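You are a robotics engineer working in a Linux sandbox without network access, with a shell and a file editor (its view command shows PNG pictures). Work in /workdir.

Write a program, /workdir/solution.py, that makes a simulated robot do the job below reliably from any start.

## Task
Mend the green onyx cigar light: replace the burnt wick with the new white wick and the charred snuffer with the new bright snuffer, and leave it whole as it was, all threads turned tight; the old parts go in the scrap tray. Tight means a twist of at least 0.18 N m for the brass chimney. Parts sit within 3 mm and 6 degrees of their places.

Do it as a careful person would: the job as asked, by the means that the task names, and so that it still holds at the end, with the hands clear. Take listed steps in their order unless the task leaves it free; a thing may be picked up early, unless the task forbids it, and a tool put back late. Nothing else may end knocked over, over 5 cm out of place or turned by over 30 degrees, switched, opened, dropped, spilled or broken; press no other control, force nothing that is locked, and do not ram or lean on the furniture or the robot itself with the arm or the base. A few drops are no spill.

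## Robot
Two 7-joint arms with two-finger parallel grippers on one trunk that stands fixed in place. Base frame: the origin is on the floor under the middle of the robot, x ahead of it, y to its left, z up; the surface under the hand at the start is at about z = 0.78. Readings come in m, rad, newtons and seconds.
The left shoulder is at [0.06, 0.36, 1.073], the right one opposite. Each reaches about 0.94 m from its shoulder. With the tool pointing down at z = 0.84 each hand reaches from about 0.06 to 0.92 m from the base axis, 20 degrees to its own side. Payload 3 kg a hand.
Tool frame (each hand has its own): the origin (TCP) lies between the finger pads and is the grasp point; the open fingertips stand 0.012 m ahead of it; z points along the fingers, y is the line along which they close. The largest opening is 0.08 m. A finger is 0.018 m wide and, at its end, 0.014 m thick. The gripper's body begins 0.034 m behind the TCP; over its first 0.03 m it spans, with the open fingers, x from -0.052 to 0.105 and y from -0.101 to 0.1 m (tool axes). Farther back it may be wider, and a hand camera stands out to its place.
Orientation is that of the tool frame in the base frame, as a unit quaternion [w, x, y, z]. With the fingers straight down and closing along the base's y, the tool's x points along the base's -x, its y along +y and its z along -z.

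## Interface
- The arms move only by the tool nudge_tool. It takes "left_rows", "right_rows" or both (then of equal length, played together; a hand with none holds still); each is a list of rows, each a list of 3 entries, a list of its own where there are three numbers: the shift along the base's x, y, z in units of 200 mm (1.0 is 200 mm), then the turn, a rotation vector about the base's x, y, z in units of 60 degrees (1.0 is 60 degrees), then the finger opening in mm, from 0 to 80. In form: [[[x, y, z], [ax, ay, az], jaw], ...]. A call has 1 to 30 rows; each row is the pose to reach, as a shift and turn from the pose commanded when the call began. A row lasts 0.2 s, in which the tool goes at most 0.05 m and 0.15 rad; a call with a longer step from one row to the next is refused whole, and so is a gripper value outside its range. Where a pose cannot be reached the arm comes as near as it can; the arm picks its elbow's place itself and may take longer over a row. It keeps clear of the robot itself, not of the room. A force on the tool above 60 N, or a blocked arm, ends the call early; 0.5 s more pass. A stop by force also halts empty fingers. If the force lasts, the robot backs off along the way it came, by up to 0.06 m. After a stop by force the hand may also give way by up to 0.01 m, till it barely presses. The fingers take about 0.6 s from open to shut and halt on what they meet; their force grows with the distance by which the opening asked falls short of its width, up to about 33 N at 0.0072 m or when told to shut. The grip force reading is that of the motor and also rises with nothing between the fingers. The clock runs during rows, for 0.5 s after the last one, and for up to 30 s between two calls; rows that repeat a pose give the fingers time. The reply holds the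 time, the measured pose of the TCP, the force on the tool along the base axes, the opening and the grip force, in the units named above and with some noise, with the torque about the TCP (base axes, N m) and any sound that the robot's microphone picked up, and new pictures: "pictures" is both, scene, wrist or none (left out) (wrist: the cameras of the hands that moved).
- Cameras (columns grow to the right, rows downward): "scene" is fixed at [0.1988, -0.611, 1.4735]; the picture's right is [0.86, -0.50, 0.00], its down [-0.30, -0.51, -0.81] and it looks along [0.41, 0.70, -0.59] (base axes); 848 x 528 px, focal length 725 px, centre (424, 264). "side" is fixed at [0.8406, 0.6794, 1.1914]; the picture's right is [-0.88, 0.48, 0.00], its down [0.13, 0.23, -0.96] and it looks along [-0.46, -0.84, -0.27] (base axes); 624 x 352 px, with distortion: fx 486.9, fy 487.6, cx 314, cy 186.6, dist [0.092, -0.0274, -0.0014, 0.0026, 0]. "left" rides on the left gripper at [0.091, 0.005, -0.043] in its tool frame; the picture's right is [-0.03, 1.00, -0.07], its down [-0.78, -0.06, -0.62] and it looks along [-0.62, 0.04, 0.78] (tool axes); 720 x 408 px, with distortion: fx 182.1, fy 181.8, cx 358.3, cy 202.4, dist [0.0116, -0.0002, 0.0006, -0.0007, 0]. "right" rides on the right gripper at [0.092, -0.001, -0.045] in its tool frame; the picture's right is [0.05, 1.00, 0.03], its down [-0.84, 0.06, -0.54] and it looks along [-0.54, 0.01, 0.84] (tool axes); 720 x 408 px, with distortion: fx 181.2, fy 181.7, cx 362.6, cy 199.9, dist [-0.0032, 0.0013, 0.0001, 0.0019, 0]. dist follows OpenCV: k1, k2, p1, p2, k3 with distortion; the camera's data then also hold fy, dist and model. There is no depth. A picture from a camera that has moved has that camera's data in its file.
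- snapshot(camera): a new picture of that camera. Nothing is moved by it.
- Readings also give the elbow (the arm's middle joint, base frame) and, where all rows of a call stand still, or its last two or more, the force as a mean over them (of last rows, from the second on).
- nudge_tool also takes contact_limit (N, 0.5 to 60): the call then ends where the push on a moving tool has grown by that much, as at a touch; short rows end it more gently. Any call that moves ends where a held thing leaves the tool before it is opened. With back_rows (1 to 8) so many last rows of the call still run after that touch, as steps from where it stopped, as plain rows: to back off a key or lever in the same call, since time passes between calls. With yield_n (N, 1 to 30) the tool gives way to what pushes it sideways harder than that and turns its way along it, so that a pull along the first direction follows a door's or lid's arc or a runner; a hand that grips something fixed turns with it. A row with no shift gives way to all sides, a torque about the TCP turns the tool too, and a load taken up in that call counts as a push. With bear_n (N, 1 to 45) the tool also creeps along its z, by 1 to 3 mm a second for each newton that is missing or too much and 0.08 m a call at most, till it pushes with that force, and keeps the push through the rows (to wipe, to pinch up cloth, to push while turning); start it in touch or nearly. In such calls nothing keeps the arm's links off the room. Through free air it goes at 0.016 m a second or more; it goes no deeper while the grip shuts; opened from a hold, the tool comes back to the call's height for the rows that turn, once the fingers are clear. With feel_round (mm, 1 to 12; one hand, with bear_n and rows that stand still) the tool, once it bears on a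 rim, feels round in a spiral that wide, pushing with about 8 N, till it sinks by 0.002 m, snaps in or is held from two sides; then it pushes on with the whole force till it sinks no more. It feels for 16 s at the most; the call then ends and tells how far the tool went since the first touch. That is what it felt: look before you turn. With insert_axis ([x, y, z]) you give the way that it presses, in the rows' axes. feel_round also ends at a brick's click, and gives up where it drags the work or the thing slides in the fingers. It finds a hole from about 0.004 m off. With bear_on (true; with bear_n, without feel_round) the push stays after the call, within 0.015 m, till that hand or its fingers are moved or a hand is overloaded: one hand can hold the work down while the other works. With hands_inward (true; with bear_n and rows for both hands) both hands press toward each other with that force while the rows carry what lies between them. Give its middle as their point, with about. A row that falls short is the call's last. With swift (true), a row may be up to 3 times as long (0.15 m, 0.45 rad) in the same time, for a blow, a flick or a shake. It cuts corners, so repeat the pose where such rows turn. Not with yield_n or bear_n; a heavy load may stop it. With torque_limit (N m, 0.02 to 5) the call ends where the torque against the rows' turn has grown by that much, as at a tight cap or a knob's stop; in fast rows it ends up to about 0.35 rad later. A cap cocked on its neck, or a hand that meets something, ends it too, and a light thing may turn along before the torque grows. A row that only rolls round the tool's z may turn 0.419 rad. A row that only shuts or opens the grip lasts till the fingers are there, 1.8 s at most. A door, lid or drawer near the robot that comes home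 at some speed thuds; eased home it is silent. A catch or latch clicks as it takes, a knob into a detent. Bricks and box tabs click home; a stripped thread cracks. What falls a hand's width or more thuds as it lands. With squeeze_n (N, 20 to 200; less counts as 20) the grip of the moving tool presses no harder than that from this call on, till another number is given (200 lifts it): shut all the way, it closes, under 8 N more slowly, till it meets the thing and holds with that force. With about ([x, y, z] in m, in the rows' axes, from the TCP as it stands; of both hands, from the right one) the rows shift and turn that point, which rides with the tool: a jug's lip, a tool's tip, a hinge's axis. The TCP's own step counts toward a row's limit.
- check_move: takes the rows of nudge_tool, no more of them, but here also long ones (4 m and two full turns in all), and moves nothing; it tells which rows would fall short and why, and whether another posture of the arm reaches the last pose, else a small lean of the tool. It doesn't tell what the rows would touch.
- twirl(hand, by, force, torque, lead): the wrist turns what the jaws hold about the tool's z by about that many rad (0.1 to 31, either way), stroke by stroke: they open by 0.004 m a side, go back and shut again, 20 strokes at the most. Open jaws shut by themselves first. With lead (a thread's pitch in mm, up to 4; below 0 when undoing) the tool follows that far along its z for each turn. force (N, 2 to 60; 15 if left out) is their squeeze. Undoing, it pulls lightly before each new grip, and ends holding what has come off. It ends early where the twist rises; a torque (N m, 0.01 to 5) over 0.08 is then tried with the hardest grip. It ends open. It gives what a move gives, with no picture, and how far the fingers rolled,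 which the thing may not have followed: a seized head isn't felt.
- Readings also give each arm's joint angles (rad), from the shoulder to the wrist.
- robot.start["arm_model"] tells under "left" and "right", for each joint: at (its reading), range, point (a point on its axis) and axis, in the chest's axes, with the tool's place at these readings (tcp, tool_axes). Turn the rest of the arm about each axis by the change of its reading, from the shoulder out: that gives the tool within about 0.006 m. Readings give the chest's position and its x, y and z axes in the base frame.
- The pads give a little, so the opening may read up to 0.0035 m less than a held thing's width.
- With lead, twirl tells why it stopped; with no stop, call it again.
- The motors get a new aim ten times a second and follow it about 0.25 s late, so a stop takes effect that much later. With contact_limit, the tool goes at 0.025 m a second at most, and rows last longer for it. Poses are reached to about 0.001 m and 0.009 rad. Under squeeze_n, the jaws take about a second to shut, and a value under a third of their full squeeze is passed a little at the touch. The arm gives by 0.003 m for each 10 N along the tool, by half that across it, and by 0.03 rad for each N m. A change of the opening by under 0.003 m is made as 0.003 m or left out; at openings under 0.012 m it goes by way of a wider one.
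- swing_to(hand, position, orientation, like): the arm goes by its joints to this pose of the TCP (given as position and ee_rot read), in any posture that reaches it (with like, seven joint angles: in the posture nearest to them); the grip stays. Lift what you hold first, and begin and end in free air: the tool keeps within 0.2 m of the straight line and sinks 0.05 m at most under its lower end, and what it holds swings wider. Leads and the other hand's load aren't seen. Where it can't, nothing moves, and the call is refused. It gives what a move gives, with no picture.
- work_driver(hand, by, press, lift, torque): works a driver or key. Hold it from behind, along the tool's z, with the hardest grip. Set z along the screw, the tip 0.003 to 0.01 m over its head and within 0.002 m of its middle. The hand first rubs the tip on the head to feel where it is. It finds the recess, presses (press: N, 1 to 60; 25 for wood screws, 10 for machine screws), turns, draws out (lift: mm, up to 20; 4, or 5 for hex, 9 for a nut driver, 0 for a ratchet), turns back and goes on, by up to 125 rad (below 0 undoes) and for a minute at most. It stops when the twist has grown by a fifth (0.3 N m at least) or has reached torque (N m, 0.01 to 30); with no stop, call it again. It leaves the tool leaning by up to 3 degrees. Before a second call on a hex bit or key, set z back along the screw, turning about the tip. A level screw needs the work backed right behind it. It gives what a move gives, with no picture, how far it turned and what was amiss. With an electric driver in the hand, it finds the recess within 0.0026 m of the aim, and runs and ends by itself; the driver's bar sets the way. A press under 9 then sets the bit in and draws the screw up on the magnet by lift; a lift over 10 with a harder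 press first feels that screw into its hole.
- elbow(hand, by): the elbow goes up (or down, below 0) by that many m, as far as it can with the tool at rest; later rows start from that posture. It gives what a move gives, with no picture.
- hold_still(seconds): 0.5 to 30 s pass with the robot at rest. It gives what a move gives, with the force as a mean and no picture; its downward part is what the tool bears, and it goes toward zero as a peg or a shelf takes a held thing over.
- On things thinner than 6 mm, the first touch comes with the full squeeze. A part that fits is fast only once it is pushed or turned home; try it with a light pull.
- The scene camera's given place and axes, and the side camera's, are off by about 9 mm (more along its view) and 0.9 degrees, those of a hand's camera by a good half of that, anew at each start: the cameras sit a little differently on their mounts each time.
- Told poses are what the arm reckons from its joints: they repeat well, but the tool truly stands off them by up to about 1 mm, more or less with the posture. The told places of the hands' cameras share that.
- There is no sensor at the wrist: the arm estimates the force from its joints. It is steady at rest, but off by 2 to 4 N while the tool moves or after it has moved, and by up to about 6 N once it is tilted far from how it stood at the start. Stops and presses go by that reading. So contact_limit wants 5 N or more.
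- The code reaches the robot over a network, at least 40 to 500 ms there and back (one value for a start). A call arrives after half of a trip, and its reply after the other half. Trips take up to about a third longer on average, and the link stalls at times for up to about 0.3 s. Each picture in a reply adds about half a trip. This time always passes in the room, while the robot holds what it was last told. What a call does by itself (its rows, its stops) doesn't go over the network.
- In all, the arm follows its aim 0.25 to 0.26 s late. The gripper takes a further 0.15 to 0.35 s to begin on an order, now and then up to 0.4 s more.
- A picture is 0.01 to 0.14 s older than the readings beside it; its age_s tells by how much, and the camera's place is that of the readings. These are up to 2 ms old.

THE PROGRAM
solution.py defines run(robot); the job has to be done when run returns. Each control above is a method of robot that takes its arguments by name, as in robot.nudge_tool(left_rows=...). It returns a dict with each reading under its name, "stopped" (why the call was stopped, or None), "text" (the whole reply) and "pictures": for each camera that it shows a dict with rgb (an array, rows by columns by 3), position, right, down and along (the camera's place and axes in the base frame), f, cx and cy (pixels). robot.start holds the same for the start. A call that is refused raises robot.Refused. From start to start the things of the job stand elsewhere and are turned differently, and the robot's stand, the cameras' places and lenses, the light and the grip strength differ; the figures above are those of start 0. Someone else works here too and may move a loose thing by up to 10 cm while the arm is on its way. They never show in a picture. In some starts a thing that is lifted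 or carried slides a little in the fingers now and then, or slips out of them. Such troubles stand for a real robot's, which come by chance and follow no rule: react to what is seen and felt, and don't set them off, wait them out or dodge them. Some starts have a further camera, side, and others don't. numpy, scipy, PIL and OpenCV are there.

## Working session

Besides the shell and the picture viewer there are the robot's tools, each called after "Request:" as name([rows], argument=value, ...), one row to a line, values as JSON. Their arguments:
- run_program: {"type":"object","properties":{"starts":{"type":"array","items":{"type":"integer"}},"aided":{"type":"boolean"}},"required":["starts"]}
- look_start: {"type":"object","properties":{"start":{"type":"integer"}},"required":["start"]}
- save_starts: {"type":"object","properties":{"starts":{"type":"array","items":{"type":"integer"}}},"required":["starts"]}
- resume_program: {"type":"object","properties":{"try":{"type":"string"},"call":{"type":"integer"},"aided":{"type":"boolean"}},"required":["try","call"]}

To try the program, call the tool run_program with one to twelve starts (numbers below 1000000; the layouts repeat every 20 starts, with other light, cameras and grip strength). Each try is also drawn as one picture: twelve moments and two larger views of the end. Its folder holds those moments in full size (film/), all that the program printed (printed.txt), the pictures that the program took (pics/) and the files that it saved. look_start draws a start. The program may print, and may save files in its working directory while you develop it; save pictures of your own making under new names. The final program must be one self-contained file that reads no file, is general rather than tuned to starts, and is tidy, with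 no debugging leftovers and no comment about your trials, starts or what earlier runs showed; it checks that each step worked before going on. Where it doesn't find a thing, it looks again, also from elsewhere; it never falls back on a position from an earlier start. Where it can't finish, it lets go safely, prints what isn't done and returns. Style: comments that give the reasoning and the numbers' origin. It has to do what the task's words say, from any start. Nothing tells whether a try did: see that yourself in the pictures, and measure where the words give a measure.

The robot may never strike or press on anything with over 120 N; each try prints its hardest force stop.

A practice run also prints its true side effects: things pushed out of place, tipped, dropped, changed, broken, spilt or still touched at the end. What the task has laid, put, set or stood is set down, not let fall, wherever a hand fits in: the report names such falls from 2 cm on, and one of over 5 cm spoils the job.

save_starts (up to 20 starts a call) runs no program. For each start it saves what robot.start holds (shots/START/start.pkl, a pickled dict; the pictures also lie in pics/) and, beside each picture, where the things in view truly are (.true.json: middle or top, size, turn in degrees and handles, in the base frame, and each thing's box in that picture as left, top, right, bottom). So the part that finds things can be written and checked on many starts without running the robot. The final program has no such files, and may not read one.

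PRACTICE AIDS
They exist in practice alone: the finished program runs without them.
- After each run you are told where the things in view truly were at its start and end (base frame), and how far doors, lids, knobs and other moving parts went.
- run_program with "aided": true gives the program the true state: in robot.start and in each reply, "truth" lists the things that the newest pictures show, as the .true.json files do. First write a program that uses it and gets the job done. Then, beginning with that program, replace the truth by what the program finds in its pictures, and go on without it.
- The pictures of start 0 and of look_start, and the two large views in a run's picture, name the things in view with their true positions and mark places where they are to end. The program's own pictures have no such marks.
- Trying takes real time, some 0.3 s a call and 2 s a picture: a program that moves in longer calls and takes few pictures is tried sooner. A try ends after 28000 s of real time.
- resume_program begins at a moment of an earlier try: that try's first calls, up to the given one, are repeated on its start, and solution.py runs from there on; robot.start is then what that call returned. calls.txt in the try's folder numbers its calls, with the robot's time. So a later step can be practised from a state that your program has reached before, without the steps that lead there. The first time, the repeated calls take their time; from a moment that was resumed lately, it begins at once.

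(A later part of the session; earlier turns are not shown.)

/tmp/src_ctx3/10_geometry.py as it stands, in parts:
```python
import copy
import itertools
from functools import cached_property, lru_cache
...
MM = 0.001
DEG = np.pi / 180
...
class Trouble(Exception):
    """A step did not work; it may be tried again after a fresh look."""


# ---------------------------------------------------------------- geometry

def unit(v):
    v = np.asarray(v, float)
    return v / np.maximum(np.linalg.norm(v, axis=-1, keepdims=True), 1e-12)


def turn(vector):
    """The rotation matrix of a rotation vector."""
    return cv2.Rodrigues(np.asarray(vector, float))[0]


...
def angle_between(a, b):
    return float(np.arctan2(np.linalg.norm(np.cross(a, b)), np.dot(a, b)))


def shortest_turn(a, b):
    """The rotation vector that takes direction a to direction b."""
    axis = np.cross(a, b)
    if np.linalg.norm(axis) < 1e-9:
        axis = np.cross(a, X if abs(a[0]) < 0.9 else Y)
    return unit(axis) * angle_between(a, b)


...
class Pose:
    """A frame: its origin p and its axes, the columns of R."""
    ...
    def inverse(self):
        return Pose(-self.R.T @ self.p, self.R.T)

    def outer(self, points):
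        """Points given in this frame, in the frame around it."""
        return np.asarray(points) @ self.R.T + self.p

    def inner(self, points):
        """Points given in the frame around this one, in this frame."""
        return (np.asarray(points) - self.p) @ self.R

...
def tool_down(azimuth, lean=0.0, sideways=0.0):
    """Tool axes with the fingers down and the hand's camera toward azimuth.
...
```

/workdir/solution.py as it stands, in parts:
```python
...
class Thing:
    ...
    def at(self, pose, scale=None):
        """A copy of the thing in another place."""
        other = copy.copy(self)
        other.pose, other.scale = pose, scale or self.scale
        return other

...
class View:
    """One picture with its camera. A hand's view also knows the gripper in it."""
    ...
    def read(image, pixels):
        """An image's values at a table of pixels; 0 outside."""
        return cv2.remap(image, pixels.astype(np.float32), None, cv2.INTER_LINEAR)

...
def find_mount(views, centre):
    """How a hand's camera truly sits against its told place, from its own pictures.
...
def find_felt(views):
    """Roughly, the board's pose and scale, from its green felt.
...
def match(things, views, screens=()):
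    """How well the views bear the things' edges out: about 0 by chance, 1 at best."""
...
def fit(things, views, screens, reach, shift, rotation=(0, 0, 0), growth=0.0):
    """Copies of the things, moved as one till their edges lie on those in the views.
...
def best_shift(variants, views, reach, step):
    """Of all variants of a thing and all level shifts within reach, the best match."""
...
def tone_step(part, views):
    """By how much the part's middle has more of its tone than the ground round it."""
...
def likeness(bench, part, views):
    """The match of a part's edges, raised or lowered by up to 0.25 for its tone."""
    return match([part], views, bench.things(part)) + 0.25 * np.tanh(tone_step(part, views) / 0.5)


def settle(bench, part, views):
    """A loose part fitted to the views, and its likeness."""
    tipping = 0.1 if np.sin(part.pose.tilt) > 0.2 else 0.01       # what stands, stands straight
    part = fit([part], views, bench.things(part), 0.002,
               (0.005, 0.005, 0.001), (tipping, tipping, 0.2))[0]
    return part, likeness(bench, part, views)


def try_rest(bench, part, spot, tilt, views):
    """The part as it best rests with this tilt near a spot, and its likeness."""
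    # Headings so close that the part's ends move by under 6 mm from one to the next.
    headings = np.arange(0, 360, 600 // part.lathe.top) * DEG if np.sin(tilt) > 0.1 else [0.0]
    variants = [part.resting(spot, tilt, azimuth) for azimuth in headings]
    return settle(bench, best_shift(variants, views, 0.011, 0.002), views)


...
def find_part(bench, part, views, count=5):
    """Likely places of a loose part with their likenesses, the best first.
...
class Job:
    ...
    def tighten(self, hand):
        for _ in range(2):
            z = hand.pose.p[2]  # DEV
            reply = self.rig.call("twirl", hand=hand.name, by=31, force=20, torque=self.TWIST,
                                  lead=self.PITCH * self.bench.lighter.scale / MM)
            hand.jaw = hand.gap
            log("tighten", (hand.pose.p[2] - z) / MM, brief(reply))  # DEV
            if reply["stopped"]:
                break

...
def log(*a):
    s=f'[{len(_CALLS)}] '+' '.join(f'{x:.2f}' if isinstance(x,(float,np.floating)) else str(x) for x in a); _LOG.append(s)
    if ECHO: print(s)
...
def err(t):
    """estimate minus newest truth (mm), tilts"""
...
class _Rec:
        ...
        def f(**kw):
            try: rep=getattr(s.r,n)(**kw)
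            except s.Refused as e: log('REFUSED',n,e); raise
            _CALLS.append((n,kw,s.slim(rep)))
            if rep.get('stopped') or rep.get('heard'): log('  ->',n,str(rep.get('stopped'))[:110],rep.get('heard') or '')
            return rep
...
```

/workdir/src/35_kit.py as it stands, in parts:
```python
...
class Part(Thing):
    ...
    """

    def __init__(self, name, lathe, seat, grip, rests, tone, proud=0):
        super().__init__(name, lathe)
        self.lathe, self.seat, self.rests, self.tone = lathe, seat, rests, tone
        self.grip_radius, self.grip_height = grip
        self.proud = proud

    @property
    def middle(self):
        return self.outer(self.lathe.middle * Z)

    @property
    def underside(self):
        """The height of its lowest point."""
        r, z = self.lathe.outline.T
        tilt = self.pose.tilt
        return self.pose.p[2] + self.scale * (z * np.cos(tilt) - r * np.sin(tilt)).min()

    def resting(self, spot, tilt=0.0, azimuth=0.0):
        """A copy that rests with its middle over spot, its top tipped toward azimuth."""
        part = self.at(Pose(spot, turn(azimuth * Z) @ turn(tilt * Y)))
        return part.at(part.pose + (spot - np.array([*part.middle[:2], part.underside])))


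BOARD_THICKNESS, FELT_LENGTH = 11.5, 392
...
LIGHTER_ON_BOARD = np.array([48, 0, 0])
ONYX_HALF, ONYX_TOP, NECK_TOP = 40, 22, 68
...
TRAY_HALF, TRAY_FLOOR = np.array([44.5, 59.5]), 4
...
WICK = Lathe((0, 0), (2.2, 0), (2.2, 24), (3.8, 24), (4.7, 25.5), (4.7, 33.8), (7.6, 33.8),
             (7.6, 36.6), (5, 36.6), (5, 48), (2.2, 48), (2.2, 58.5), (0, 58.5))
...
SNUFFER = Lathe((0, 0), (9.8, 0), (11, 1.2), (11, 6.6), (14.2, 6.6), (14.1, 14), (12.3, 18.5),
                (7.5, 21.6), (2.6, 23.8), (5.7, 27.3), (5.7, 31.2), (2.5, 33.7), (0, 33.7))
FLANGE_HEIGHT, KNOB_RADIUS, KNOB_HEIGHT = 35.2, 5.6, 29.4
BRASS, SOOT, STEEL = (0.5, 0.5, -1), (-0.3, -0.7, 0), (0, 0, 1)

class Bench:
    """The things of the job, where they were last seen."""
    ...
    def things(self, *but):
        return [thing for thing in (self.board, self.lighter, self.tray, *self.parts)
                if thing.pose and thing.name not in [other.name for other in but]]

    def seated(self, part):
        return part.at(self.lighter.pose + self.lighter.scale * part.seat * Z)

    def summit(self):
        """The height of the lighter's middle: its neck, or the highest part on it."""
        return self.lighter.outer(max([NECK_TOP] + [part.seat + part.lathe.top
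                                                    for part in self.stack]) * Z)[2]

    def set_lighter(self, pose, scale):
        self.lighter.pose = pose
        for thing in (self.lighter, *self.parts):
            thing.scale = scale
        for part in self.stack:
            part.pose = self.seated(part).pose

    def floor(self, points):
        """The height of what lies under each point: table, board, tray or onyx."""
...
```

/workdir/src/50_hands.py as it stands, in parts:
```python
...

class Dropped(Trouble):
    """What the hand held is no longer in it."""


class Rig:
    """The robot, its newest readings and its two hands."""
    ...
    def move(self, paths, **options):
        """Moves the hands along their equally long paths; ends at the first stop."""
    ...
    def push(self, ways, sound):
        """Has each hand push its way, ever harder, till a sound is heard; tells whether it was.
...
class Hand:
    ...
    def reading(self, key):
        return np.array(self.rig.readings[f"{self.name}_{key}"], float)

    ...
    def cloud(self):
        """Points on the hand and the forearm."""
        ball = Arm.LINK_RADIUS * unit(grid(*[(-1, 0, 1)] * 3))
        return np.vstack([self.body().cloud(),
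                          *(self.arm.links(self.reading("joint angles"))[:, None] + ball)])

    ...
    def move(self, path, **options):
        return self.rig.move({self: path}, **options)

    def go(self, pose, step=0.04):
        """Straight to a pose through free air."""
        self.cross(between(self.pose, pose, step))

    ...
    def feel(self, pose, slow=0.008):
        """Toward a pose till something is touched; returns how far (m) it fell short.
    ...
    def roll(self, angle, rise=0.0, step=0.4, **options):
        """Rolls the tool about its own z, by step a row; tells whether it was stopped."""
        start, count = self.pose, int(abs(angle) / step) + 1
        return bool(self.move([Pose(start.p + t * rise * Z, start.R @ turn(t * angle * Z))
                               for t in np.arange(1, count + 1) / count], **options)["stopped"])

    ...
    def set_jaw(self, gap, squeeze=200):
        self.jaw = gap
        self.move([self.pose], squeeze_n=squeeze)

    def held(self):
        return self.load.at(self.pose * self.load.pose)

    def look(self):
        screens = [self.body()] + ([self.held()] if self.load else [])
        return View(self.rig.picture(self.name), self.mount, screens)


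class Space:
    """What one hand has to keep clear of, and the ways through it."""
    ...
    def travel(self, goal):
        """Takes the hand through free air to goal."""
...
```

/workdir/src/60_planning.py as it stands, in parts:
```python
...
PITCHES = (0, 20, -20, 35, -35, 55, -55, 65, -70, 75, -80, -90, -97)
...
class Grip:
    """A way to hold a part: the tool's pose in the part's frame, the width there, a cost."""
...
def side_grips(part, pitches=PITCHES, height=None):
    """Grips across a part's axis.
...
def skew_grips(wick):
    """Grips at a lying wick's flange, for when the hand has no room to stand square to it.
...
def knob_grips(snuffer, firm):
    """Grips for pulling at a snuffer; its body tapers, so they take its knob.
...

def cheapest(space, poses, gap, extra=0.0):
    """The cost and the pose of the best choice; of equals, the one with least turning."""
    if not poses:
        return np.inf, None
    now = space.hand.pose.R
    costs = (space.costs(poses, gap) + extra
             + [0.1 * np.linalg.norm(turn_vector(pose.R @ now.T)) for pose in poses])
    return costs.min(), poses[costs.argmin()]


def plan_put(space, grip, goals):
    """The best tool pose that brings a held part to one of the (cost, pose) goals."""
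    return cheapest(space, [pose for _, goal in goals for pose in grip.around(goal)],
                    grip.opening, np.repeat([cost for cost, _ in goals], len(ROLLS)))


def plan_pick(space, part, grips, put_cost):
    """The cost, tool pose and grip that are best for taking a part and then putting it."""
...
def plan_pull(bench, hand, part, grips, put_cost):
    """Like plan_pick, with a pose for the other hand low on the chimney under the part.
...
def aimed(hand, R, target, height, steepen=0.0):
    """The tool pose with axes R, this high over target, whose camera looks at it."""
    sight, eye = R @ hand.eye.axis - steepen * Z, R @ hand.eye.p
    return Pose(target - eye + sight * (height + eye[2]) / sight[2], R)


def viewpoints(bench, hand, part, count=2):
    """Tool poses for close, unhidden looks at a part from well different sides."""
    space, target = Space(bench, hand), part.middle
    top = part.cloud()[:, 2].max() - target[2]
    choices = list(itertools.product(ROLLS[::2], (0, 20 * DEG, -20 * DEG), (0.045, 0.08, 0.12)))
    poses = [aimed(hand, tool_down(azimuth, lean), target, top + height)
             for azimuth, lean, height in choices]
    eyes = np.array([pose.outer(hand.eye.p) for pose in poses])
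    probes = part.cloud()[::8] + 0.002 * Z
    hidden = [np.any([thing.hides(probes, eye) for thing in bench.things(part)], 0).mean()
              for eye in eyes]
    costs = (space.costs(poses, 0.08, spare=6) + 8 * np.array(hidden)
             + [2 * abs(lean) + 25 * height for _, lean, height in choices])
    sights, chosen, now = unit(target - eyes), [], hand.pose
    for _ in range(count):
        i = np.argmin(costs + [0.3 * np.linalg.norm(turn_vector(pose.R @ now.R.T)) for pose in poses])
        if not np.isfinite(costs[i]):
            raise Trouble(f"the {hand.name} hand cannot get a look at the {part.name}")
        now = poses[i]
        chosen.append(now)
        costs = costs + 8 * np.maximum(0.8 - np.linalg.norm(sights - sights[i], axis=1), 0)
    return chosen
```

View /workdir/v/a.jpg

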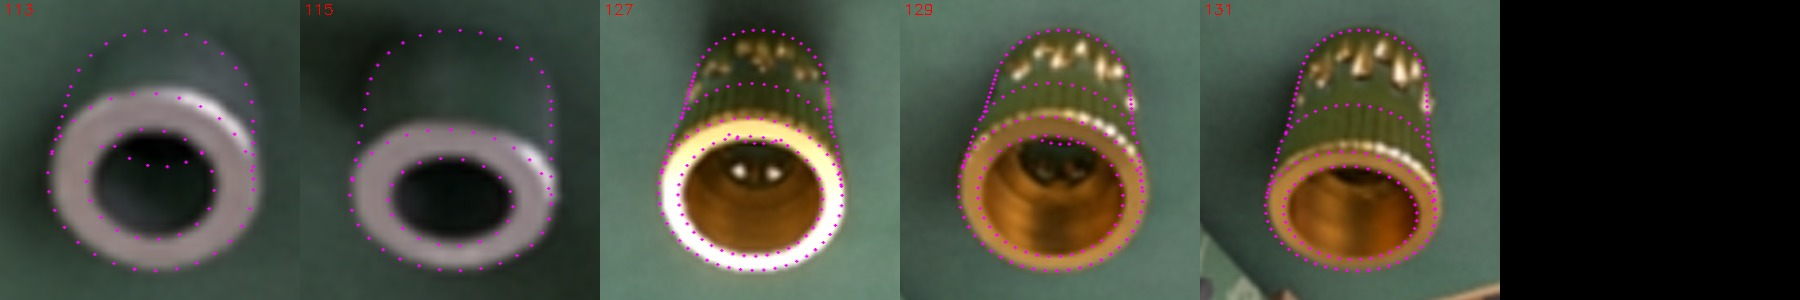

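```bash
cd /workdir && cat > src/65_looking.py <<'E'


# ----------------------------------------------------------------- looking

class Lookout:
    """Keeps the bench up to date from the hands' pictures."""

    # Camera azimuth and lean in degrees, and how far to the hand's own side it looks (m).
    # Both angles vary widely, which is what reveals the camera's mount.
    SURVEY = ((180, -10, 0.06), (120, -10, 0.08), (60, -15, 0.05),
              (150, 20, 0.05), (180, -30, 0.0), (225, 10, 0.02))
    SURE = 0.5      # half of a thing's edges borne out; chance gives 0

    def __init__(self, rig, bench):
        self.rig, self.bench = rig, bench
        self.lighter_views = []     # close ones, as long as the lighter has not been touched

    def use(self, hand):
        """Clears the way for a hand; returns the space that it then has."""
        other = hand.other
        if np.linalg.norm(other.pose.p - other.rest.p) > 0.03:
            Space(self.bench, other).travel(other.rest)
        return Space(self.bench, hand)

    def survey(self, hand):
        """Six views of the whole work place from above its clutter."""
        space, middle, views = self.use(hand), self.bench.board.pose.p, []
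        if not hand.load:
            hand.jaw = 0.08
        for azimuth, lean, aside in self.SURVEY:
            pose = aimed(hand, tool_down(hand.side * azimuth * DEG, lean * DEG),
                         middle + (0.03, hand.side * aside, 0), Space.CLUTTER_HEIGHT + 0.03, 0.6)
            nearer = np.arange(0, 0.2, 0.03)
            cost, pose = cheapest(space, [pose + way * unit((hand.rest.p - pose.p) * (1, 1, 0))
                                          for way in nearer], 0.08, 10 * nearer)
            if np.isfinite(cost):
                space.travel(pose)
                views.append(hand.look())
        if not hand.mount:
            hand.mount = find_mount(views, middle - BOARD_THICKNESS * MM * Z)
            for view in views:
                view.pose = view.told * hand.mount
        return views

    def close_views(self, part, hands=None):
        """Two close views of a part by the first hand that can get them, and that hand."""
        for hand in hands or self.rig.hands:
            if viewpoints(self.use(hand), part):
                if not hand.mount:
                    self.survey(hand)
                space, views, hand.jaw = self.use(hand), [], 0.08
                for pose in viewpoints(space, part):
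                    space.travel(pose)
                    views.append(hand.look())
                return views, hand
        return [], None

    # --- the things that stay

    def find_board(self):
        pictures = self.rig.robot.start["pictures"]
        views = [View(pictures[name]) for name in ("scene", "left", "right")]
        for ahead in (0.5, 0.6, 0.42):
            for hand in self.rig.hands:     # at the height they start at, which is clear
                hand.go(Pose((ahead, 0.24 * hand.side, hand.pose.p[2]), tool_down(np.pi, -15 * DEG)))
                views.append(hand.look())
            with contextlib.suppress(Trouble):
                self.bench.board.pose, self.bench.board.scale = find_felt(views)
                return
        raise Trouble("the board was not found")

    def find_lighter(self, views):
        bench = self.bench
        pose, scale = find_felt(views)
        boards = [fit([bench.board.at(pose * Pose(R=turn(half * Z)), scale)], views, (),
                      0.01, 0.02, (0, 0, 0.1), 0.1) for half in (0, np.pi)]
        board, = max(boards, key=lambda board: match(board, views))
        bench.board.pose, bench.board.scale = board.pose, board.scale
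        lighter = bench.lighter.at(Pose(board.outer(LIGHTER_ON_BOARD), board.pose.R), board.scale)
        bench.set_lighter(best_shift([lighter], views, 0.105, 0.003).pose, board.scale)
        log("board", match([board], views), board.scale / MM, err(board))  # DEV
        self.refit_lighter(views, 0.002, 0.01)

    def refit_lighter(self, views, height=0.0, growth=0.0):
        """Follows the lighter, which has play in its cleats; returns how far it has moved."""
        bench = self.bench
        whole = fit([bench.lighter, *bench.stack], views, [bench.board], 0.003,
                    (0.005, 0.005, height), (0, 0, 0.03), growth)
        shift = whole[0].pose.p - bench.lighter.pose.p
        log("lighter", len(views), match(whole, views[-1:], [bench.board]), shift / MM, err(whole[0]))  # DEV
        if match(whole, views[-1:], [bench.board]) < 0.4 * self.SURE:
            raise Moved("the lighter is not where it was")
        bench.board.pose = bench.board.pose + shift * (Z if growth else 1)
        bench.set_lighter(whole[0].pose, whole[0].scale)
        return shift

    def find_tray(self, views):
        tray, score = find_tray(self.bench, views)
        log("tray", score, err(tray))  # DEV
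        if score < self.SURE:
            raise Trouble("the tray was not found")
        self.bench.tray = tray

    def find_things(self, hand):
        """Finds everything from afar, and the lighter from close by as well."""
        bench, views = self.bench, self.survey(hand)
        self.find_lighter(views)
        self.find_tray(views)
        for part in (bench.new_snuffer, bench.new_wick):
            if part not in bench.stack:
                found = find_part(bench, part, views)
                part.pose = found[0][0].pose if found else None
                log(part.name, [round(s, 2) for _, s in found[:4]], err(part))  # DEV
        self.refit_lighter(views + self.close_views(bench.seated(bench.chimney))[0], 0.002, 0.01)

    # --- the parts

    def inspect(self, part):
        """Takes a close look at the lighter, where the part belongs."""
        self.lighter_views, _ = self.close_views(self.bench.seated(part))
        self.refit_lighter(self.lighter_views)

    def misfit(self, part):
        """How far (m, rad) the part is seen off its seat; inf if it is not seen there."""
        self.inspect(part)
        seat, screens = self.bench.seated(part), self.bench.things(part)
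        fits = [fit([seat.at(seat.pose + rise * Z)], self.lighter_views, screens,
                    0.002, 0.002, (0.05, 0.05, 0)) for rise in (0, 0.004, 0.008)]
        scores = [match(seen, self.lighter_views, screens) for seen in fits]
        seen, = fits[np.argmax(scores)]
        log("misfit", part.name, np.array(scores), np.array([(f[0].middle - seat.middle)[2] for f in fits]) / MM, (seen.middle - seat.middle) / MM, seen.pose.tilt / DEG, err(seen))  # DEV
        if max(scores) < 0.6 * self.SURE:
            return np.inf, np.inf
        return np.linalg.norm(seen.middle - seat.middle), seen.pose.tilt

    def guesses(self, part, views):
        """Where a part may be: where it was, elsewhere in the newest views, or farther off."""
        if part.pose:
            yield part
        for hand in (None, *self.rig.hands):
            wider, tried = self.survey(hand) if hand else views, []
            for guess, score in find_part(self.bench, part, wider) if wider else ():
                if (score > 0.6 * self.SURE and len(tried) < 3
                        and all(np.linalg.norm(guess.middle - spot) > 0.02 for spot in tried)):
                    tried.append(guess.middle)
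                    log("guess", score, err(guess))  # DEV
                    yield guess

    def locate(self, part, hands=None):
        """Finds a loose part exactly, from close by; returns the views and whose they are."""
        bench, views = self.bench, []
        for guess in self.guesses(part, views):
            part.pose = guess.pose
            views[:], hand = self.close_views(part, hands)
            spot = np.array([*part.middle[:2], bench.floor(part.middle)])
            tries = [try_rest(bench, part, spot, tilt * DEG, views) for tilt in part.rests]
            same, score = settle(bench, part, views)
            # A ring looks much alike both ways up: in doubt it has stayed as it was.
            seen, score = max(tries + [(same, score + 0.1 * (score > self.SURE))],
                              key=lambda pair: pair[1])
            log("locate", part.name, np.array([s for _, s in tries]), score, tone_step(seen, views), err(seen))  # DEV
            if score > self.SURE:
                part.pose = seen.pose
                return views, hand
            part.pose = None
        raise Trouble(f"the {part.name} was not found")

    def confirm(self, part, views):
        """Checks in the newest of the views that a loose part is where it is thought to be."""
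        seen, _ = settle(self.bench, part, views)
        score = likeness(self.bench, seen, views[-1:])
        log("confirm", part.name, score, (seen.middle - part.middle) / MM, err(seen))  # DEV
        if score < self.SURE / 2:
            raise Trouble(f"the {part.name} is not where it was")
        part.pose = seen.pose
E
cat > src/70_job.py <<'E'


# ----------------------------------------------------------------- the job

class Job:
    HOVER = 0.03        # m between the TCP and a part for the last look
    STROKE = 4.4        # rad: the wrist's range, less 0.65 at either stop
    TWIST = 0.27        # N m: half as much again as is asked for, for the reading's error
    TRIES = 7

    def __init__(self, robot):
        self.rig, self.bench = Rig(robot), Bench()
        self.eyes = Lookout(self.rig, self.bench)
        self.pulls = 0

    # --- taking

    def plan(self, part, goals, grips=None):
        """The hand, tool pose and grip to take a part to one of the goals; None if there is none.

        For a snuffer that has to be pulled off, a pose for the other hand comes last.
        """
        bench, fixed = self.bench, part in self.bench.stack
        places = goals(bench, part)
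        for hand in self.rig.hands:
            space = Space(bench, hand, part, others=[])
            put_cost = lru_cache(lambda grip, space=space: plan_put(space, grip, places)[0])
            if fixed and part.lathe is SNUFFER and not grips:
                cost, *choice = plan_pull(bench, hand, part, knob_grips(part, self.pulls), put_cost)
            else:
                usual = side_grips(part, (0,) if fixed and part is bench.chimney else PITCHES)
                cost, *choice = plan_pick(space, part, grips or usual, put_cost)
            log("plan", part.name, hand.name, cost)  # DEV
            if np.isfinite(cost):
                return hand, *choice
        return None

    def hover(self, hand, part, pose, views=()):
        """Goes to just above a grip and looks again; returns the grip as it is then."""
        grip = part.pose.inverse() * pose
        self.eyes.use(hand).travel(pose + (part.top + self.HOVER - pose.p[2]) * Z)
        if part in self.bench.stack:
            self.eyes.refit_lighter(self.eyes.lighter_views + [hand.look()])
            self.eyes.lighter_views = []
        else:
            self.eyes.confirm(part, [*views, hand.look()])
        return part.pose * grip

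    def close_on(self, hand, part, pose, width):
        if hand.feel(pose) > 0.002:
            raise Trouble(f"the fingers met something on the way to the {part.name}")
        off = (hand.pose.p - pose.p) / MM  # DEV
        hand.set_jaw(0)
        log("grip", part.name, hand.name, "pitch", angle_between(-pose.axis, part.pose.axis) / DEG, "off", off, "gap", (hand.gap - width) / MM, hand.reading("contact_force"), "G", hand.reading("gripper_force"))  # DEV
        # The pads give, so the gap may read up to 3.5 mm under the width.
        if not -0.0035 < hand.gap - width < 0.0015:
            raise Trouble(f"the fingers did not close on the {part.name}")

    def pull_off(self, hand, hold):
        """Pulls the snuffer off while the other hand holds the chimney down.

        The snuffer's catch may be several times stronger than the lighter's weight.
        """
        other, chimney = hand.other, self.bench.chimney
        back, grip = hold + -0.06 * hold.axis, side_grips(chimney)[0]
        other.jaw = grip.opening
        self.pulls += 1
        Space(self.bench, other).travel(back)
        try:
            self.close_on(other, chimney, hold, grip.width)
            self.rig.push({hand: Z, other: -Z}, "pop")
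            if hand.feel(hand.pose + 0.012 * Z, 0) > 0.003 or hand.gap < 0.005:
                raise Trouble("the snuffer did not come off")
        finally:
            other.set_jaw(grip.opening)
            other.go(back)

    def stroke(self, hand, point, sense, squeeze):
        """Grips the chimney anew at point and turns it one stroke in (sense 1) or out (-1)."""
        hand.set_jaw(side_grips(self.bench.chimney)[0].opening)
        hand.roll(-sense * self.STROKE / 2 - hand.wrist)
        hand.go(Pose(point, tool_down(hand.pose.yaw)))
        hand.set_jaw(0, squeeze)
        hand.roll(sense * self.STROKE, -sense * self.lead(self.STROKE))

    def lead(self, angle):
        """How far the chimney travels while it is turned by this angle."""
        return min(angle / (2 * np.pi), THREAD_TURNS) * THREAD_PITCH * self.bench.lighter.scale

    def unscrew(self, hand):
        """Turns the chimney till it can be lifted without the lighter, which weighs some 7 N."""
        start = hand.pose.p
        for turned in np.arange(12) * self.STROKE:
            self.stroke(hand, start + self.lead(turned) * Z, -1, 200)
            if turned + self.STROKE > 2 * np.pi * THREAD_TURNS:
                hand.go(hand.pose)
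                down, force = hand.pose, hand.reading("contact_force")[2]
                hand.go(down + 0.004 * Z, MM)
                log("lift", hand.reading("contact_force")[2] - force, force)  # DEV
                if hand.reading("contact_force")[2] > force - 2.5:
                    return
                hand.go(down, MM)
        raise Trouble("the chimney did not come off")

    def take(self, part, goals):
        """Takes a part up with a hand that can bring it to one of the goals."""
        bench, fixed = self.bench, part in self.bench.stack
        views, looker = ((), None) if fixed else self.eyes.locate(part)
        choice = self.plan(part, goals)
        if not choice and part.lathe is WICK and goals is not seat_goals:
            choice = self.plan(part, goals, skew_grips(part))
        if not choice and not fixed and goals is not parking_goals:
            self.shift(part, parking_goals)
            raise Trouble(f"the {part.name} had to be put in a better place first")
        if not choice:
            raise Trouble(f"no hand can get at the {part.name}")
        hand, pose, grip, *holds = choice
        pose, *holds = (part.pose.inverse() * each for each in (pose, *holds))
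        if looker is hand.other:        # the two arms' reckonings differ by a millimetre or two
            views, _ = self.eyes.locate(part, (hand, looker))
        hand.jaw = grip.opening
        self.close_on(hand, part, self.hover(hand, part, part.pose * pose, views), grip.width)
        load = squeezed(part.at(hand.pose.inverse() * part.pose))
        if holds:
            self.pull_off(hand, part.pose * holds[0])
        elif fixed and part is bench.chimney:
            self.unscrew(hand)
        rise = 0.012 + (bench.summit(part) - load.at(hand.pose * load.pose).underside) * fixed
        if hand.feel(hand.pose + max(rise, 0.002) * Z, 0) > 0.003:
            raise Trouble(f"the {part.name} is stuck")
        hand.load, part.pose = load, None
        if fixed:
            bench.stack.remove(part)
        return hand

    # --- putting

    def carry(self, hand, part, goals, over):
        """Brings the held part to just above the best goal; returns the tool's pose there."""
        space, gap = self.eyes.use(hand), hand.gap
        cost, pose = plan_put(space, Grip(hand.load.pose.inverse(), gap, 0), goals(self.bench, part))
        if not np.isfinite(cost):
            raise Trouble(f"the {hand.name} hand cannot put the {part.name} there")
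        space.travel(pose + over * Z)
        if hand.gap < max(gap - 0.005, 0.003):
            raise Dropped("the fingers have closed on nothing")
        return pose

    def withdraw(self, hand, top):
        """Opens the fingers a little and raises them above the height top."""
        hand.load = None
        hand.set_jaw(max(hand.jaw, hand.gap + 0.01))
        hand.go(hand.pose + max(top + self.HOVER - hand.pose.p[2], 0) * Z, 0.01)

    def set_down(self, hand, part, goals):
        pose = self.carry(hand, part, goals, 0.03)
        view = hand.look()
        log("held", part.name, err(hand.held()), "tray", match([self.bench.tray], [view], self.bench.things(self.bench.tray)))  # DEV
        short = hand.feel(pose + -0.008 * Z, 0.015)
        log("set down", short / MM - 8, hand.reading("contact_force"))  # DEV
        part.pose = hand.held().pose
        self.withdraw(hand, part.top)
        self.eyes.confirm(part, [hand.look()])

    def shift(self, part, goals):
        self.set_down(self.take(part, goals), part, goals)

    def insert(self, hand, part):
        bench = self.bench
        depth = bench.summit() - bench.seated(part).underside
        pose = self.carry(hand, part, seat_goals, depth + 0.012)
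        pose = pose + self.eyes.refit_lighter(self.eyes.lighter_views + [hand.look()])
        self.eyes.lighter_views = []
        log("held", part.name, err(hand.held()))  # DEV
        hand.go(pose + (depth + 0.003) * Z)
        hand.feel(pose + -0.003 * Z, 0.02)
        deep_enough = pose.p[2] + (part.proud + 2) * part.scale
        log("insert", part.name, (hand.pose.p - pose.p) / MM, hand.reading("contact_force"))  # DEV
        if hand.pose.p[2] > deep_enough:
            hand.move([hand.pose], bear_n=8, feel_round=4, insert_axis=[0, 0, -1])
            log("felt", (hand.pose.p - pose.p) / MM)  # DEV
        if hand.pose.p[2] > deep_enough:
            hand.feel(pose + (depth + 0.012) * Z, 0)
            raise Trouble(f"the {part.name} did not go in")
        bench.stack.append(part)
        part.pose = bench.seated(part).pose
        self.withdraw(hand, part.top)

    def tighten(self):
        """Screws the chimney down with a light grip, then tries it with a firm one.

        Its knurl has flats, over which the pads lose and regain their hold, so
        the slow turn spans a whole flat (30 degrees). The torque has to rise
        three times running, as a single rise may be an error of the reading.
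        """
        chimney = self.bench.chimney
        hand, pose, grip = self.plan(chimney, seat_goals) or self.fail(chimney)
        hand.jaw, whole = grip.opening, 2 * np.pi * THREAD_TURNS
        start = self.hover(hand, chimney, pose) + self.lead(whole) * Z
        self.close_on(hand, chimney, start, grip.width)
        for turned in np.arange(10) * self.STROKE:
            self.stroke(hand, start.p - self.lead(turned) * Z, 1, 20)
            log("stroke", hand.reading("contact_force"), hand.reading("wrist_torque")[2])  # DEV
            if turned + self.STROKE > whole:
                hand.set_jaw(grip.opening)
                hand.roll(-hand.wrist)
                hand.go(Pose(start.p - self.lead(whole) * Z, tool_down(hand.pose.yaw)))
                hand.set_jaw(0, 40)
                if all(hand.roll(angle, step=0.015, torque_limit=self.TWIST) for angle in (0.7, 0.2, 0.1)):
                    log("tight", hand.wrist, hand.reading("gripper_force"))  # DEV
                    self.withdraw(hand, chimney.top)
                    return
        raise Trouble("the chimney did not become tight")

    def press(self, snuffer):
        """Presses the snuffer home, with the fingertips on its dome to both sides of the knob."""
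        hand, pose, grip = self.plan(snuffer, seat_goals, knob_grips(snuffer, False)) or self.fail(snuffer)
        hand.jaw = grip.opening
        pose = self.hover(hand, snuffer, pose)
        hand.feel(pose + 0.004 * Z)
        hand.set_jaw(grip.width + 0.002)
        hand.feel(pose + -0.005 * Z)
        self.rig.push({hand: -Z}, "snap")
        self.withdraw(hand, snuffer.top)

    @staticmethod
    def fail(part):
        raise Trouble(f"no hand can get at the {part.name}")

    # --- the steps; each does only what is still to be done

    def scrap(self, part):
        if not self.bench.in_tray(part):
            self.shift(part, tray_goals)
        if not self.bench.in_tray(part):
            raise Trouble(f"the {part.name} did not stay in the tray")

    def park(self, part):
        if part in self.bench.stack:
            self.shift(part, parking_goals)

    def mount(self, part):
        bench = self.bench
        if part not in bench.stack:
            if not self.eyes.lighter_views:
                self.eyes.inspect(part)
            seat = bench.seated(part); log("absent", part.name, [round(match(fit([seat.at(seat.pose + r * Z)], self.eyes.lighter_views, bench.things(part), 0.002, 0.002, (0.05, 0.05, 0)), self.eyes.lighter_views, bench.things(part)), 2) for r in (0, .004, .008)])  # DEV
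            self.rig.sounds = ""
            self.insert(self.take(part, seat_goals), part)
        if part is bench.chimney:
            self.tighten()
        if part is bench.new_snuffer and "snap" not in self.rig.sounds:
            self.press(part)
        distance, tilt = self.eyes.misfit(part)
        if distance > 0.003 or tilt > 6 * DEG:
            log("MISFIT")  # DEV

    def recover(self, part, trouble):
        """Frees the hands and finds out where the part is now."""
        bench = self.bench
        for hand in self.rig.hands:
            if hand.load and isinstance(trouble, Dropped):
                spot = hand.held().middle
                part.pose = part.resting(np.array([*spot[:2], bench.floor(spot)])).pose
            elif hand.load:
                self.set_down(hand, part, parking_goals)
            self.withdraw(hand, bench.summit())
        if part not in bench.stack:
            self.eyes.locate(part)

    def persist(self, step, part):
        trouble = None
        for _ in range(self.TRIES):
            try:
                if trouble:
                    self.recover(part, trouble)
                return step(part)
            except Trouble as new_trouble:
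                trouble = new_trouble
                log("TROUBLE", trouble)  # DEV
                print(f"Trouble with the {part.name}: {trouble}.")
        raise trouble

    def run(self):
        bench = self.bench
        self.eyes.find_board()
        self.eyes.find_things(self.rig.right)
        for step, part in ((self.scrap, bench.old_snuffer), (self.park, bench.chimney),
                           (self.park, bench.collar), (self.scrap, bench.old_wick),
                           (self.mount, bench.new_wick), (self.mount, bench.collar),
                           (self.mount, bench.chimney), (self.mount, bench.new_snuffer)):
            self.persist(step, part)
        for hand in self.rig.hands:
            self.eyes.use(hand)


def run(robot):
    Job(robot).run()
E
python3 - <<'E'
def sub(f,a,b,n=1):
    s=open(f).read(); assert s.count(a)>=1,(f,a); open(f,'w').write(s.replace(a,b) if n==0 else s.replace(a,b,n))
sub('src/10_geometry.py','import copy\n','import contextlib\nimport copy\n')
sub('src/50_hands.py','''class Dropped(Trouble):
    """What the hand held is no longer in it."""


''','')
sub('src/10_geometry.py','''after a fresh look."""
''','''after a fresh look."""


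class Dropped(Trouble):
    """What the hand held is no longer in it."""


class Moved(Trouble):
    """The work place has to be looked over anew."""
''')
K='src/35_kit.py'
sub(K,'''    @property
    def underside(self):''','''    @property
    def top(self):
        """The height of its highest point."""
        return self.cloud()[:, 2].max()

    @property
    def underside(self):''')
sub(K,'''    def summit(self):
        """The height of the lighter's middle: its neck, or the highest part on it."""
        return self.lighter.outer(max([NECK_TOP] + [part.seat + part.lathe.top
                                                    for part in self.stack]) * Z)[2]
''','''    def summit(self, but=None):
        """The height of the lighter's middle: its neck, or the highest part on it."""
        return max([self.lighter.outer(NECK_TOP * Z)[2]]
                   + [part.top for part in self.stack if part is not but])

    def in_tray(self, part):
        return part not in self.stack and (abs(self.tray.inner(part.cloud())[:, :2]) < TRAY_HALF).all()
''')
sub(K,'BRASS, SOOT, STEEL','THREAD_PITCH, THREAD_TURNS = 1.5, 3.3\nBRASS, SOOT, STEEL')
P='src/60_planning.py'
sub(P,'''def cheapest(''','''def squeezed(part):
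    """A part, given in the tool frame, once the pads have set it straight between them."""
    axis = part.pose.axis
    pinch = part.pose.p - (part.pose.p @ axis) * axis       # on its axis, nearest to the TCP
    R = turn(shortest_turn(axis, axis * (1, 0, 1)))
    return part.at(Pose(pinch * (1, 0, 1) + R @ (part.pose.p - pinch), R @ part.pose.R))


def cheapest(''')
sub(P,'''def viewpoints(bench, hand, part, count=2):
    """Tool poses for close, unhidden looks at a part from well different sides."""
    space, target = Space(bench, hand), part.middle
    top = part.cloud()[:, 2].max() - target[2]
''','''def viewpoints(space, part):
    """Tool poses for two close, unhidden looks at a part from well different sides, if any."""
    bench, hand, target = space.bench, space.hand, part.middle
''')
sub(P,'target, top + height)','target, part.top - target[2] + height)')
sub(P,'for _ in range(count):','for _ in range(2):')
sub(P,'''            raise Trouble(f"the {hand.name} hand cannot get a look at the {part.name}")
''','''            return []
''')
E
cat > dev/sub.py <<'E'
def sub(f,a,b,n=1):
    import glob; f,=glob.glob(f'/workdir/src/{f}*.py')
    s=open(f).read(); assert s.count(a)>=1,(f,a); assert n==0 or s.count(a)==n,(f,a,s.count(a)); open(f,'w').write(s.replace(a,b))
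E
python3 dev/build.py && python3 -m pyflakes solution.py 2>&1 | head
```

```text
1861 lines
python3.13: No module named pyflakes
```

Request:
run_program(starts=[1,2,5,12], aided=true)

```text
start 1: the program ran to its end; ended at 537 s after 289 calls; force stops 0; side effects: none; picture: runs/034_start1/film.png
truly, at the start (base frame, m): white wick middle [0.503, -0.042, 0.717], turned -135.0 degrees; brass chimney middle [0.626, 0.079, 0.785], turned -93.0 degrees; bright snuffer middle [0.523, -0.005, 0.725], turned 129.0 degrees; charred snuffer middle [0.626, 0.079, 0.813], turned -93.0 degrees; scrap top [0.614, 0.209, 0.713], turned 179.0 degrees; cotton swab middle [0.742, -0.204, 0.774], turned 122.0 degrees; cotton swab middle [0.725, -0.232, 0.774], turned 122.0 degrees; cotton swab middle [0.775, -0.2, 0.774], turned 122.0 degrees; small screwdriver middle [0.796, -0.178, 0.76], turned -38.0 degrees; scrap tray middle [0.614, 0.209, 0.718], turned 179.0 degrees; wooden tool block middle [0.759, -0.202, 0.718], turned -58.0 degrees; onyx cigar light body middle [0.626, 0.079, 0.748], turned -93.0 degrees; toothbrush middle [0.81, -0.058, 0.707], turned -29.0 degrees; green job board middle [0.581, 0.081, 0.72], turned -93.0 degrees; yellow polishing cloth middle [0.787, 0.207, 0.7], its own corners [[0.691, 0.29, 0.7], [0.703, 0.116, 0.7], [0.878, 0.127, 0.7], [0.866, 0.301, 0.7]], 100% lying open
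truly, at the end (base frame, m): white wick middle [0.625, 0.079, 0.769], turned 52.0 degrees; brass chimney middle [0.625, 0.079, 0.784], turned -144.0 degrees; bright snuffer middle [0.625, 0.079, 0.813], turned 140.0 degrees; burnt wick middle [0.619, 0.232, 0.72], turned 148.0 degrees; charred snuffer middle [0.613, 0.186, 0.729], turned -76.0 degrees; scrap top [0.615, 0.212, 0.713], turned 179.0 degrees
truly, parts that move: swab tin lid turns from 0 (shut) to 102 (open) degrees: -0 at the start, -0 to -0 on the way, -0 at the end
Trouble with the white wick: the white wick had to be put in a better place first.

start 2: the program ran to its end; ended at 555 s after 285 calls; force stops 0; side effects: none; picture: runs/034_start2/film.png
truly, at the start (base frame, m): white wick middle [0.702, -0.104, 0.769], turned -94.0 degrees; brass chimney middle [0.621, -0.13, 0.833], turned -97.0 degrees; bright snuffer middle [0.566, -0.272, 0.769], turned 86.0 degrees; charred snuffer middle [0.621, -0.13, 0.864], turned -97.0 degrees; scrap top [0.598, 0.001, 0.755], turned 121.0 degrees; cotton swab middle [0.64, -0.423, 0.822], turned 71.0 degrees; cotton swab middle [0.676, -0.419, 0.822], turned 71.0 degrees; cotton swab middle [0.702, -0.445, 0.822], turned 71.0 degrees; scrap tray middle [0.598, 0.001, 0.76], turned 121.0 degrees; green job board middle [0.573, -0.124, 0.763], turned -97.0 degrees; onyx cigar light body middle [0.621, -0.13, 0.794], turned -97.0 degrees; small screwdriver middle [0.736, -0.449, 0.807], turned -89.0 degrees; wooden tool block middle [0.689, -0.432, 0.76], turned -109.0 degrees; toothbrush middle [0.781, -0.334, 0.747], turned 14.0 degrees
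truly, at the end (base frame, m): white wick middle [0.621, -0.13, 0.816], turned 3.0 degrees; brass chimney middle [0.621, -0.13, 0.833], turned 163.0 degrees; bright snuffer middle [0.621, -0.13, 0.864], turned 94.0 degrees; burnt wick middle [0.616, 0.017, 0.763], turned -145.0 degrees; charred snuffer middle [0.571, -0.012, 0.773], turned -34.0 degrees; scrap top [0.598, 0.001, 0.755], turned 121.0 degrees; cotton swab middle [0.64, -0.423, 0.822], turned 71.0 degrees; cotton swab middle [0.676, -0.419, 0.822], turned 71.0 degrees
truly, parts that move: swab tin lid turns from 0 (shut) to 102 (open) degrees: -0 at the start, -0 to -0 on the way, -0 at the end
Trouble with the charred snuffer: the part left the fingers.

start 5: the program ran to its end; ended at 548 s after 286 calls; force stops 0; side effects: none; picture: runs/034_start5/film.png
truly, at the start (base frame, m): white wick middle [0.6, -0.07, 0.739], turned 17.0 degrees; brass chimney middle [0.665, -0.041, 0.809], turned -85.0 degrees; bright snuffer middle [0.651, -0.21, 0.748], turned 111.0 degrees; charred snuffer middle [0.665, -0.041, 0.838], turned -85.0 degrees; scrap top [0.614, 0.08, 0.736], turned 60.0 degrees; cotton swab middle [0.715, -0.38, 0.791], turned 141.0 degrees; cotton swab middle [0.722, -0.35, 0.791], turned 141.0 degrees; cotton swab middle [0.75, -0.337, 0.791], turned 141.0 degrees; small screwdriver middle [0.762, -0.311, 0.778], turned -19.0 degrees; scrap tray middle [0.614, 0.08, 0.74], turned 60.0 degrees; wooden tool block middle [0.736, -0.343, 0.738], turned -39.0 degrees; onyx cigar light body middle [0.665, -0.041, 0.772], turned -85.0 degrees; green job board middle [0.619, -0.045, 0.743], turned -85.0 degrees; yellow polishing cloth middle [0.836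, 0.075, 0.722], its own corners [[0.745, 0.166, 0.722], [0.744, -0.01, 0.722], [0.921, -0.013, 0.722], [0.922, 0.163, 0.722]], 100% lying open; toothbrush middle [0.827, -0.252, 0.729], turned 1.0 degrees
truly, at the end (base frame, m): white wick middle [0.665, -0.042, 0.793], turned 61.0 degrees; brass chimney middle [0.665, -0.041, 0.809], turned -140.0 degrees; bright snuffer middle [0.665, -0.041, 0.838], turned 146.0 degrees; burnt wick middle [0.637, 0.072, 0.742], turned 164.0 degrees; charred snuffer middle [0.594, 0.09, 0.752], turned 0.0 degrees; scrap top [0.614, 0.08, 0.736], turned 60.0 degrees
truly, parts that move: swab tin lid turns from 0 (shut) to 102 (open) degrees: -0 at the start, -0 to -0 on the way, -0 at the end
Trouble with the white wick: no hand can get at the white wick.
Trouble with the white wick: the white wick had to be put in a better place first.

start 12: the program ran to its end; ended at 527 s after 223 calls; force stops 0; side effects: none; picture: runs/034_start12/film.png
truly, at the start (base frame, m): white wick middle [0.517, -0.222, 0.81], turned -162.0 degrees; brass chimney middle [0.664, -0.053, 0.886], turned -97.0 degrees; bright snuffer middle [0.558, -0.297, 0.802], turned 109.0 degrees; charred snuffer middle [0.664, -0.053, 0.917], turned -97.0 degrees; scrap top [0.657, 0.066, 0.806], turned 104.0 degrees; cotton swab middle [0.69, -0.44, 0.869], turned 88.0 degrees; cotton swab middle [0.722, -0.426, 0.869], turned 88.0 degrees; cotton swab middle [0.753, -0.443, 0.869], turned 88.0 degrees; small screwdriver middle [0.785, -0.436, 0.855], turned -72.0 degrees; wooden tool block middle [0.737, -0.434, 0.81], turned -92.0 degrees; toothbrush middle [0.798, -0.337, 0.798], turned -5.0 degrees; scrap tray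 middle [0.657, 0.066, 0.811], turned 104.0 degrees; onyx cigar light body middle [0.664, -0.053, 0.845], turned -97.0 degrees; green job board middle [0.614, -0.047, 0.814], turned -97.0 degrees
truly, at the end (base frame, m): white wick middle [0.671, -0.134, 0.81], turned -101.0 degrees; steel wick collar middle [0.557, -0.082, 0.809], turned -108.0 degrees; brass chimney middle [0.565, -0.02, 0.822], turned 75.0 degrees; bright snuffer middle [0.558, -0.297, 0.802], turned 109.0 degrees; burnt wick middle [0.682, 0.068, 0.813], turned -127.0 degrees; charred snuffer middle [0.632, 0.06, 0.824], turned -30.0 degrees; scrap top [0.657, 0.066, 0.806], turned 104.0 degrees; onyx cigar light body middle [0.663, -0.052, 0.846], turned -97.0 degrees; green job board middle [0.614, -0.047, 0.814], turned -97.0 degrees; scrap tray middle [0.657, 0.066, 0.811], turned 104.0 degrees; toothbrush middle [0.798, -0.337, 0.798], turned -5.0 degrees; yellow polishing cloth middle [0.854, 0.042, 0.791], its own corners [[0.762, 0.15, 0.791], [0.746, -0.044, 0.791], [0.941, -0.062, 0.792], [0.957, 0.133, 0.791]], 100% lying open; felt polishing block middle [0.927, -0.113, 0.802], turned -120.0 degrees; cotton swab middle [0.722, -0.426, 0.869], turned 88.0 degrees; cotton swab middle [0.69, -0.44, 0.869], turned 88.0 degrees; wooden tool block middle [0.737, -0.434, 0.81], turned -92.0 degrees
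truly, parts that move: swab tin lid turns from 0 (shut) to 102 (open) degrees: -0 at the start, -0 to -0 on the way, -0 at the end
Trouble with the white wick: the lighter is not where it was.
Trouble with the white wick: the part left the fingers.
Trouble with the white wick: no hand can get at the white wick.
Trouble with the white wick: no hand can get at the white wick.
Trouble with the white wick: no hand can get at the white wick.
Trouble with the white wick: no hand can get at the white wick.
Trouble with the white wick: no hand can get at the white wick.
line 1857, in run
    try: _run(r)
         ~~~~^^^
  File "solution.py", line 1821, in run
    Job(robot).run()
    ~~~~~~~~~~~~~~^^
  File "solution.py", line 1815, in run
    self.persist(step, part)
    ~~~~~~~~~~~~^^^^^^^^^^^^
  File "solution.py", line 1805, in persist
    raise trouble
  File "solution.py", line 1800, in persist
    return step(part)
  File "solution.py", line 1772, in mount
    self.insert(self.take(part, seat_goals), part)
                ~~~~~~~~~^^^^^^^^^^^^^^^^^^
  File "solution.py", line 1636, in take
    self.shift(part, parking_goals)
    ~~~~~~~~~~^^^^^^^^^^^^^^^^^^^^^
  File "solution.py", line 1689, in shift
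    self.set_down(self.take(part, goals), part, goals)
                  ~~~~~~~~~^^^^^^^^^^^^^
  File "solution.py", line 1639, in take
    raise Trouble(f"no hand can get at the {part.name}")
<run_path>.Trouble: no hand can get at the white wick
```

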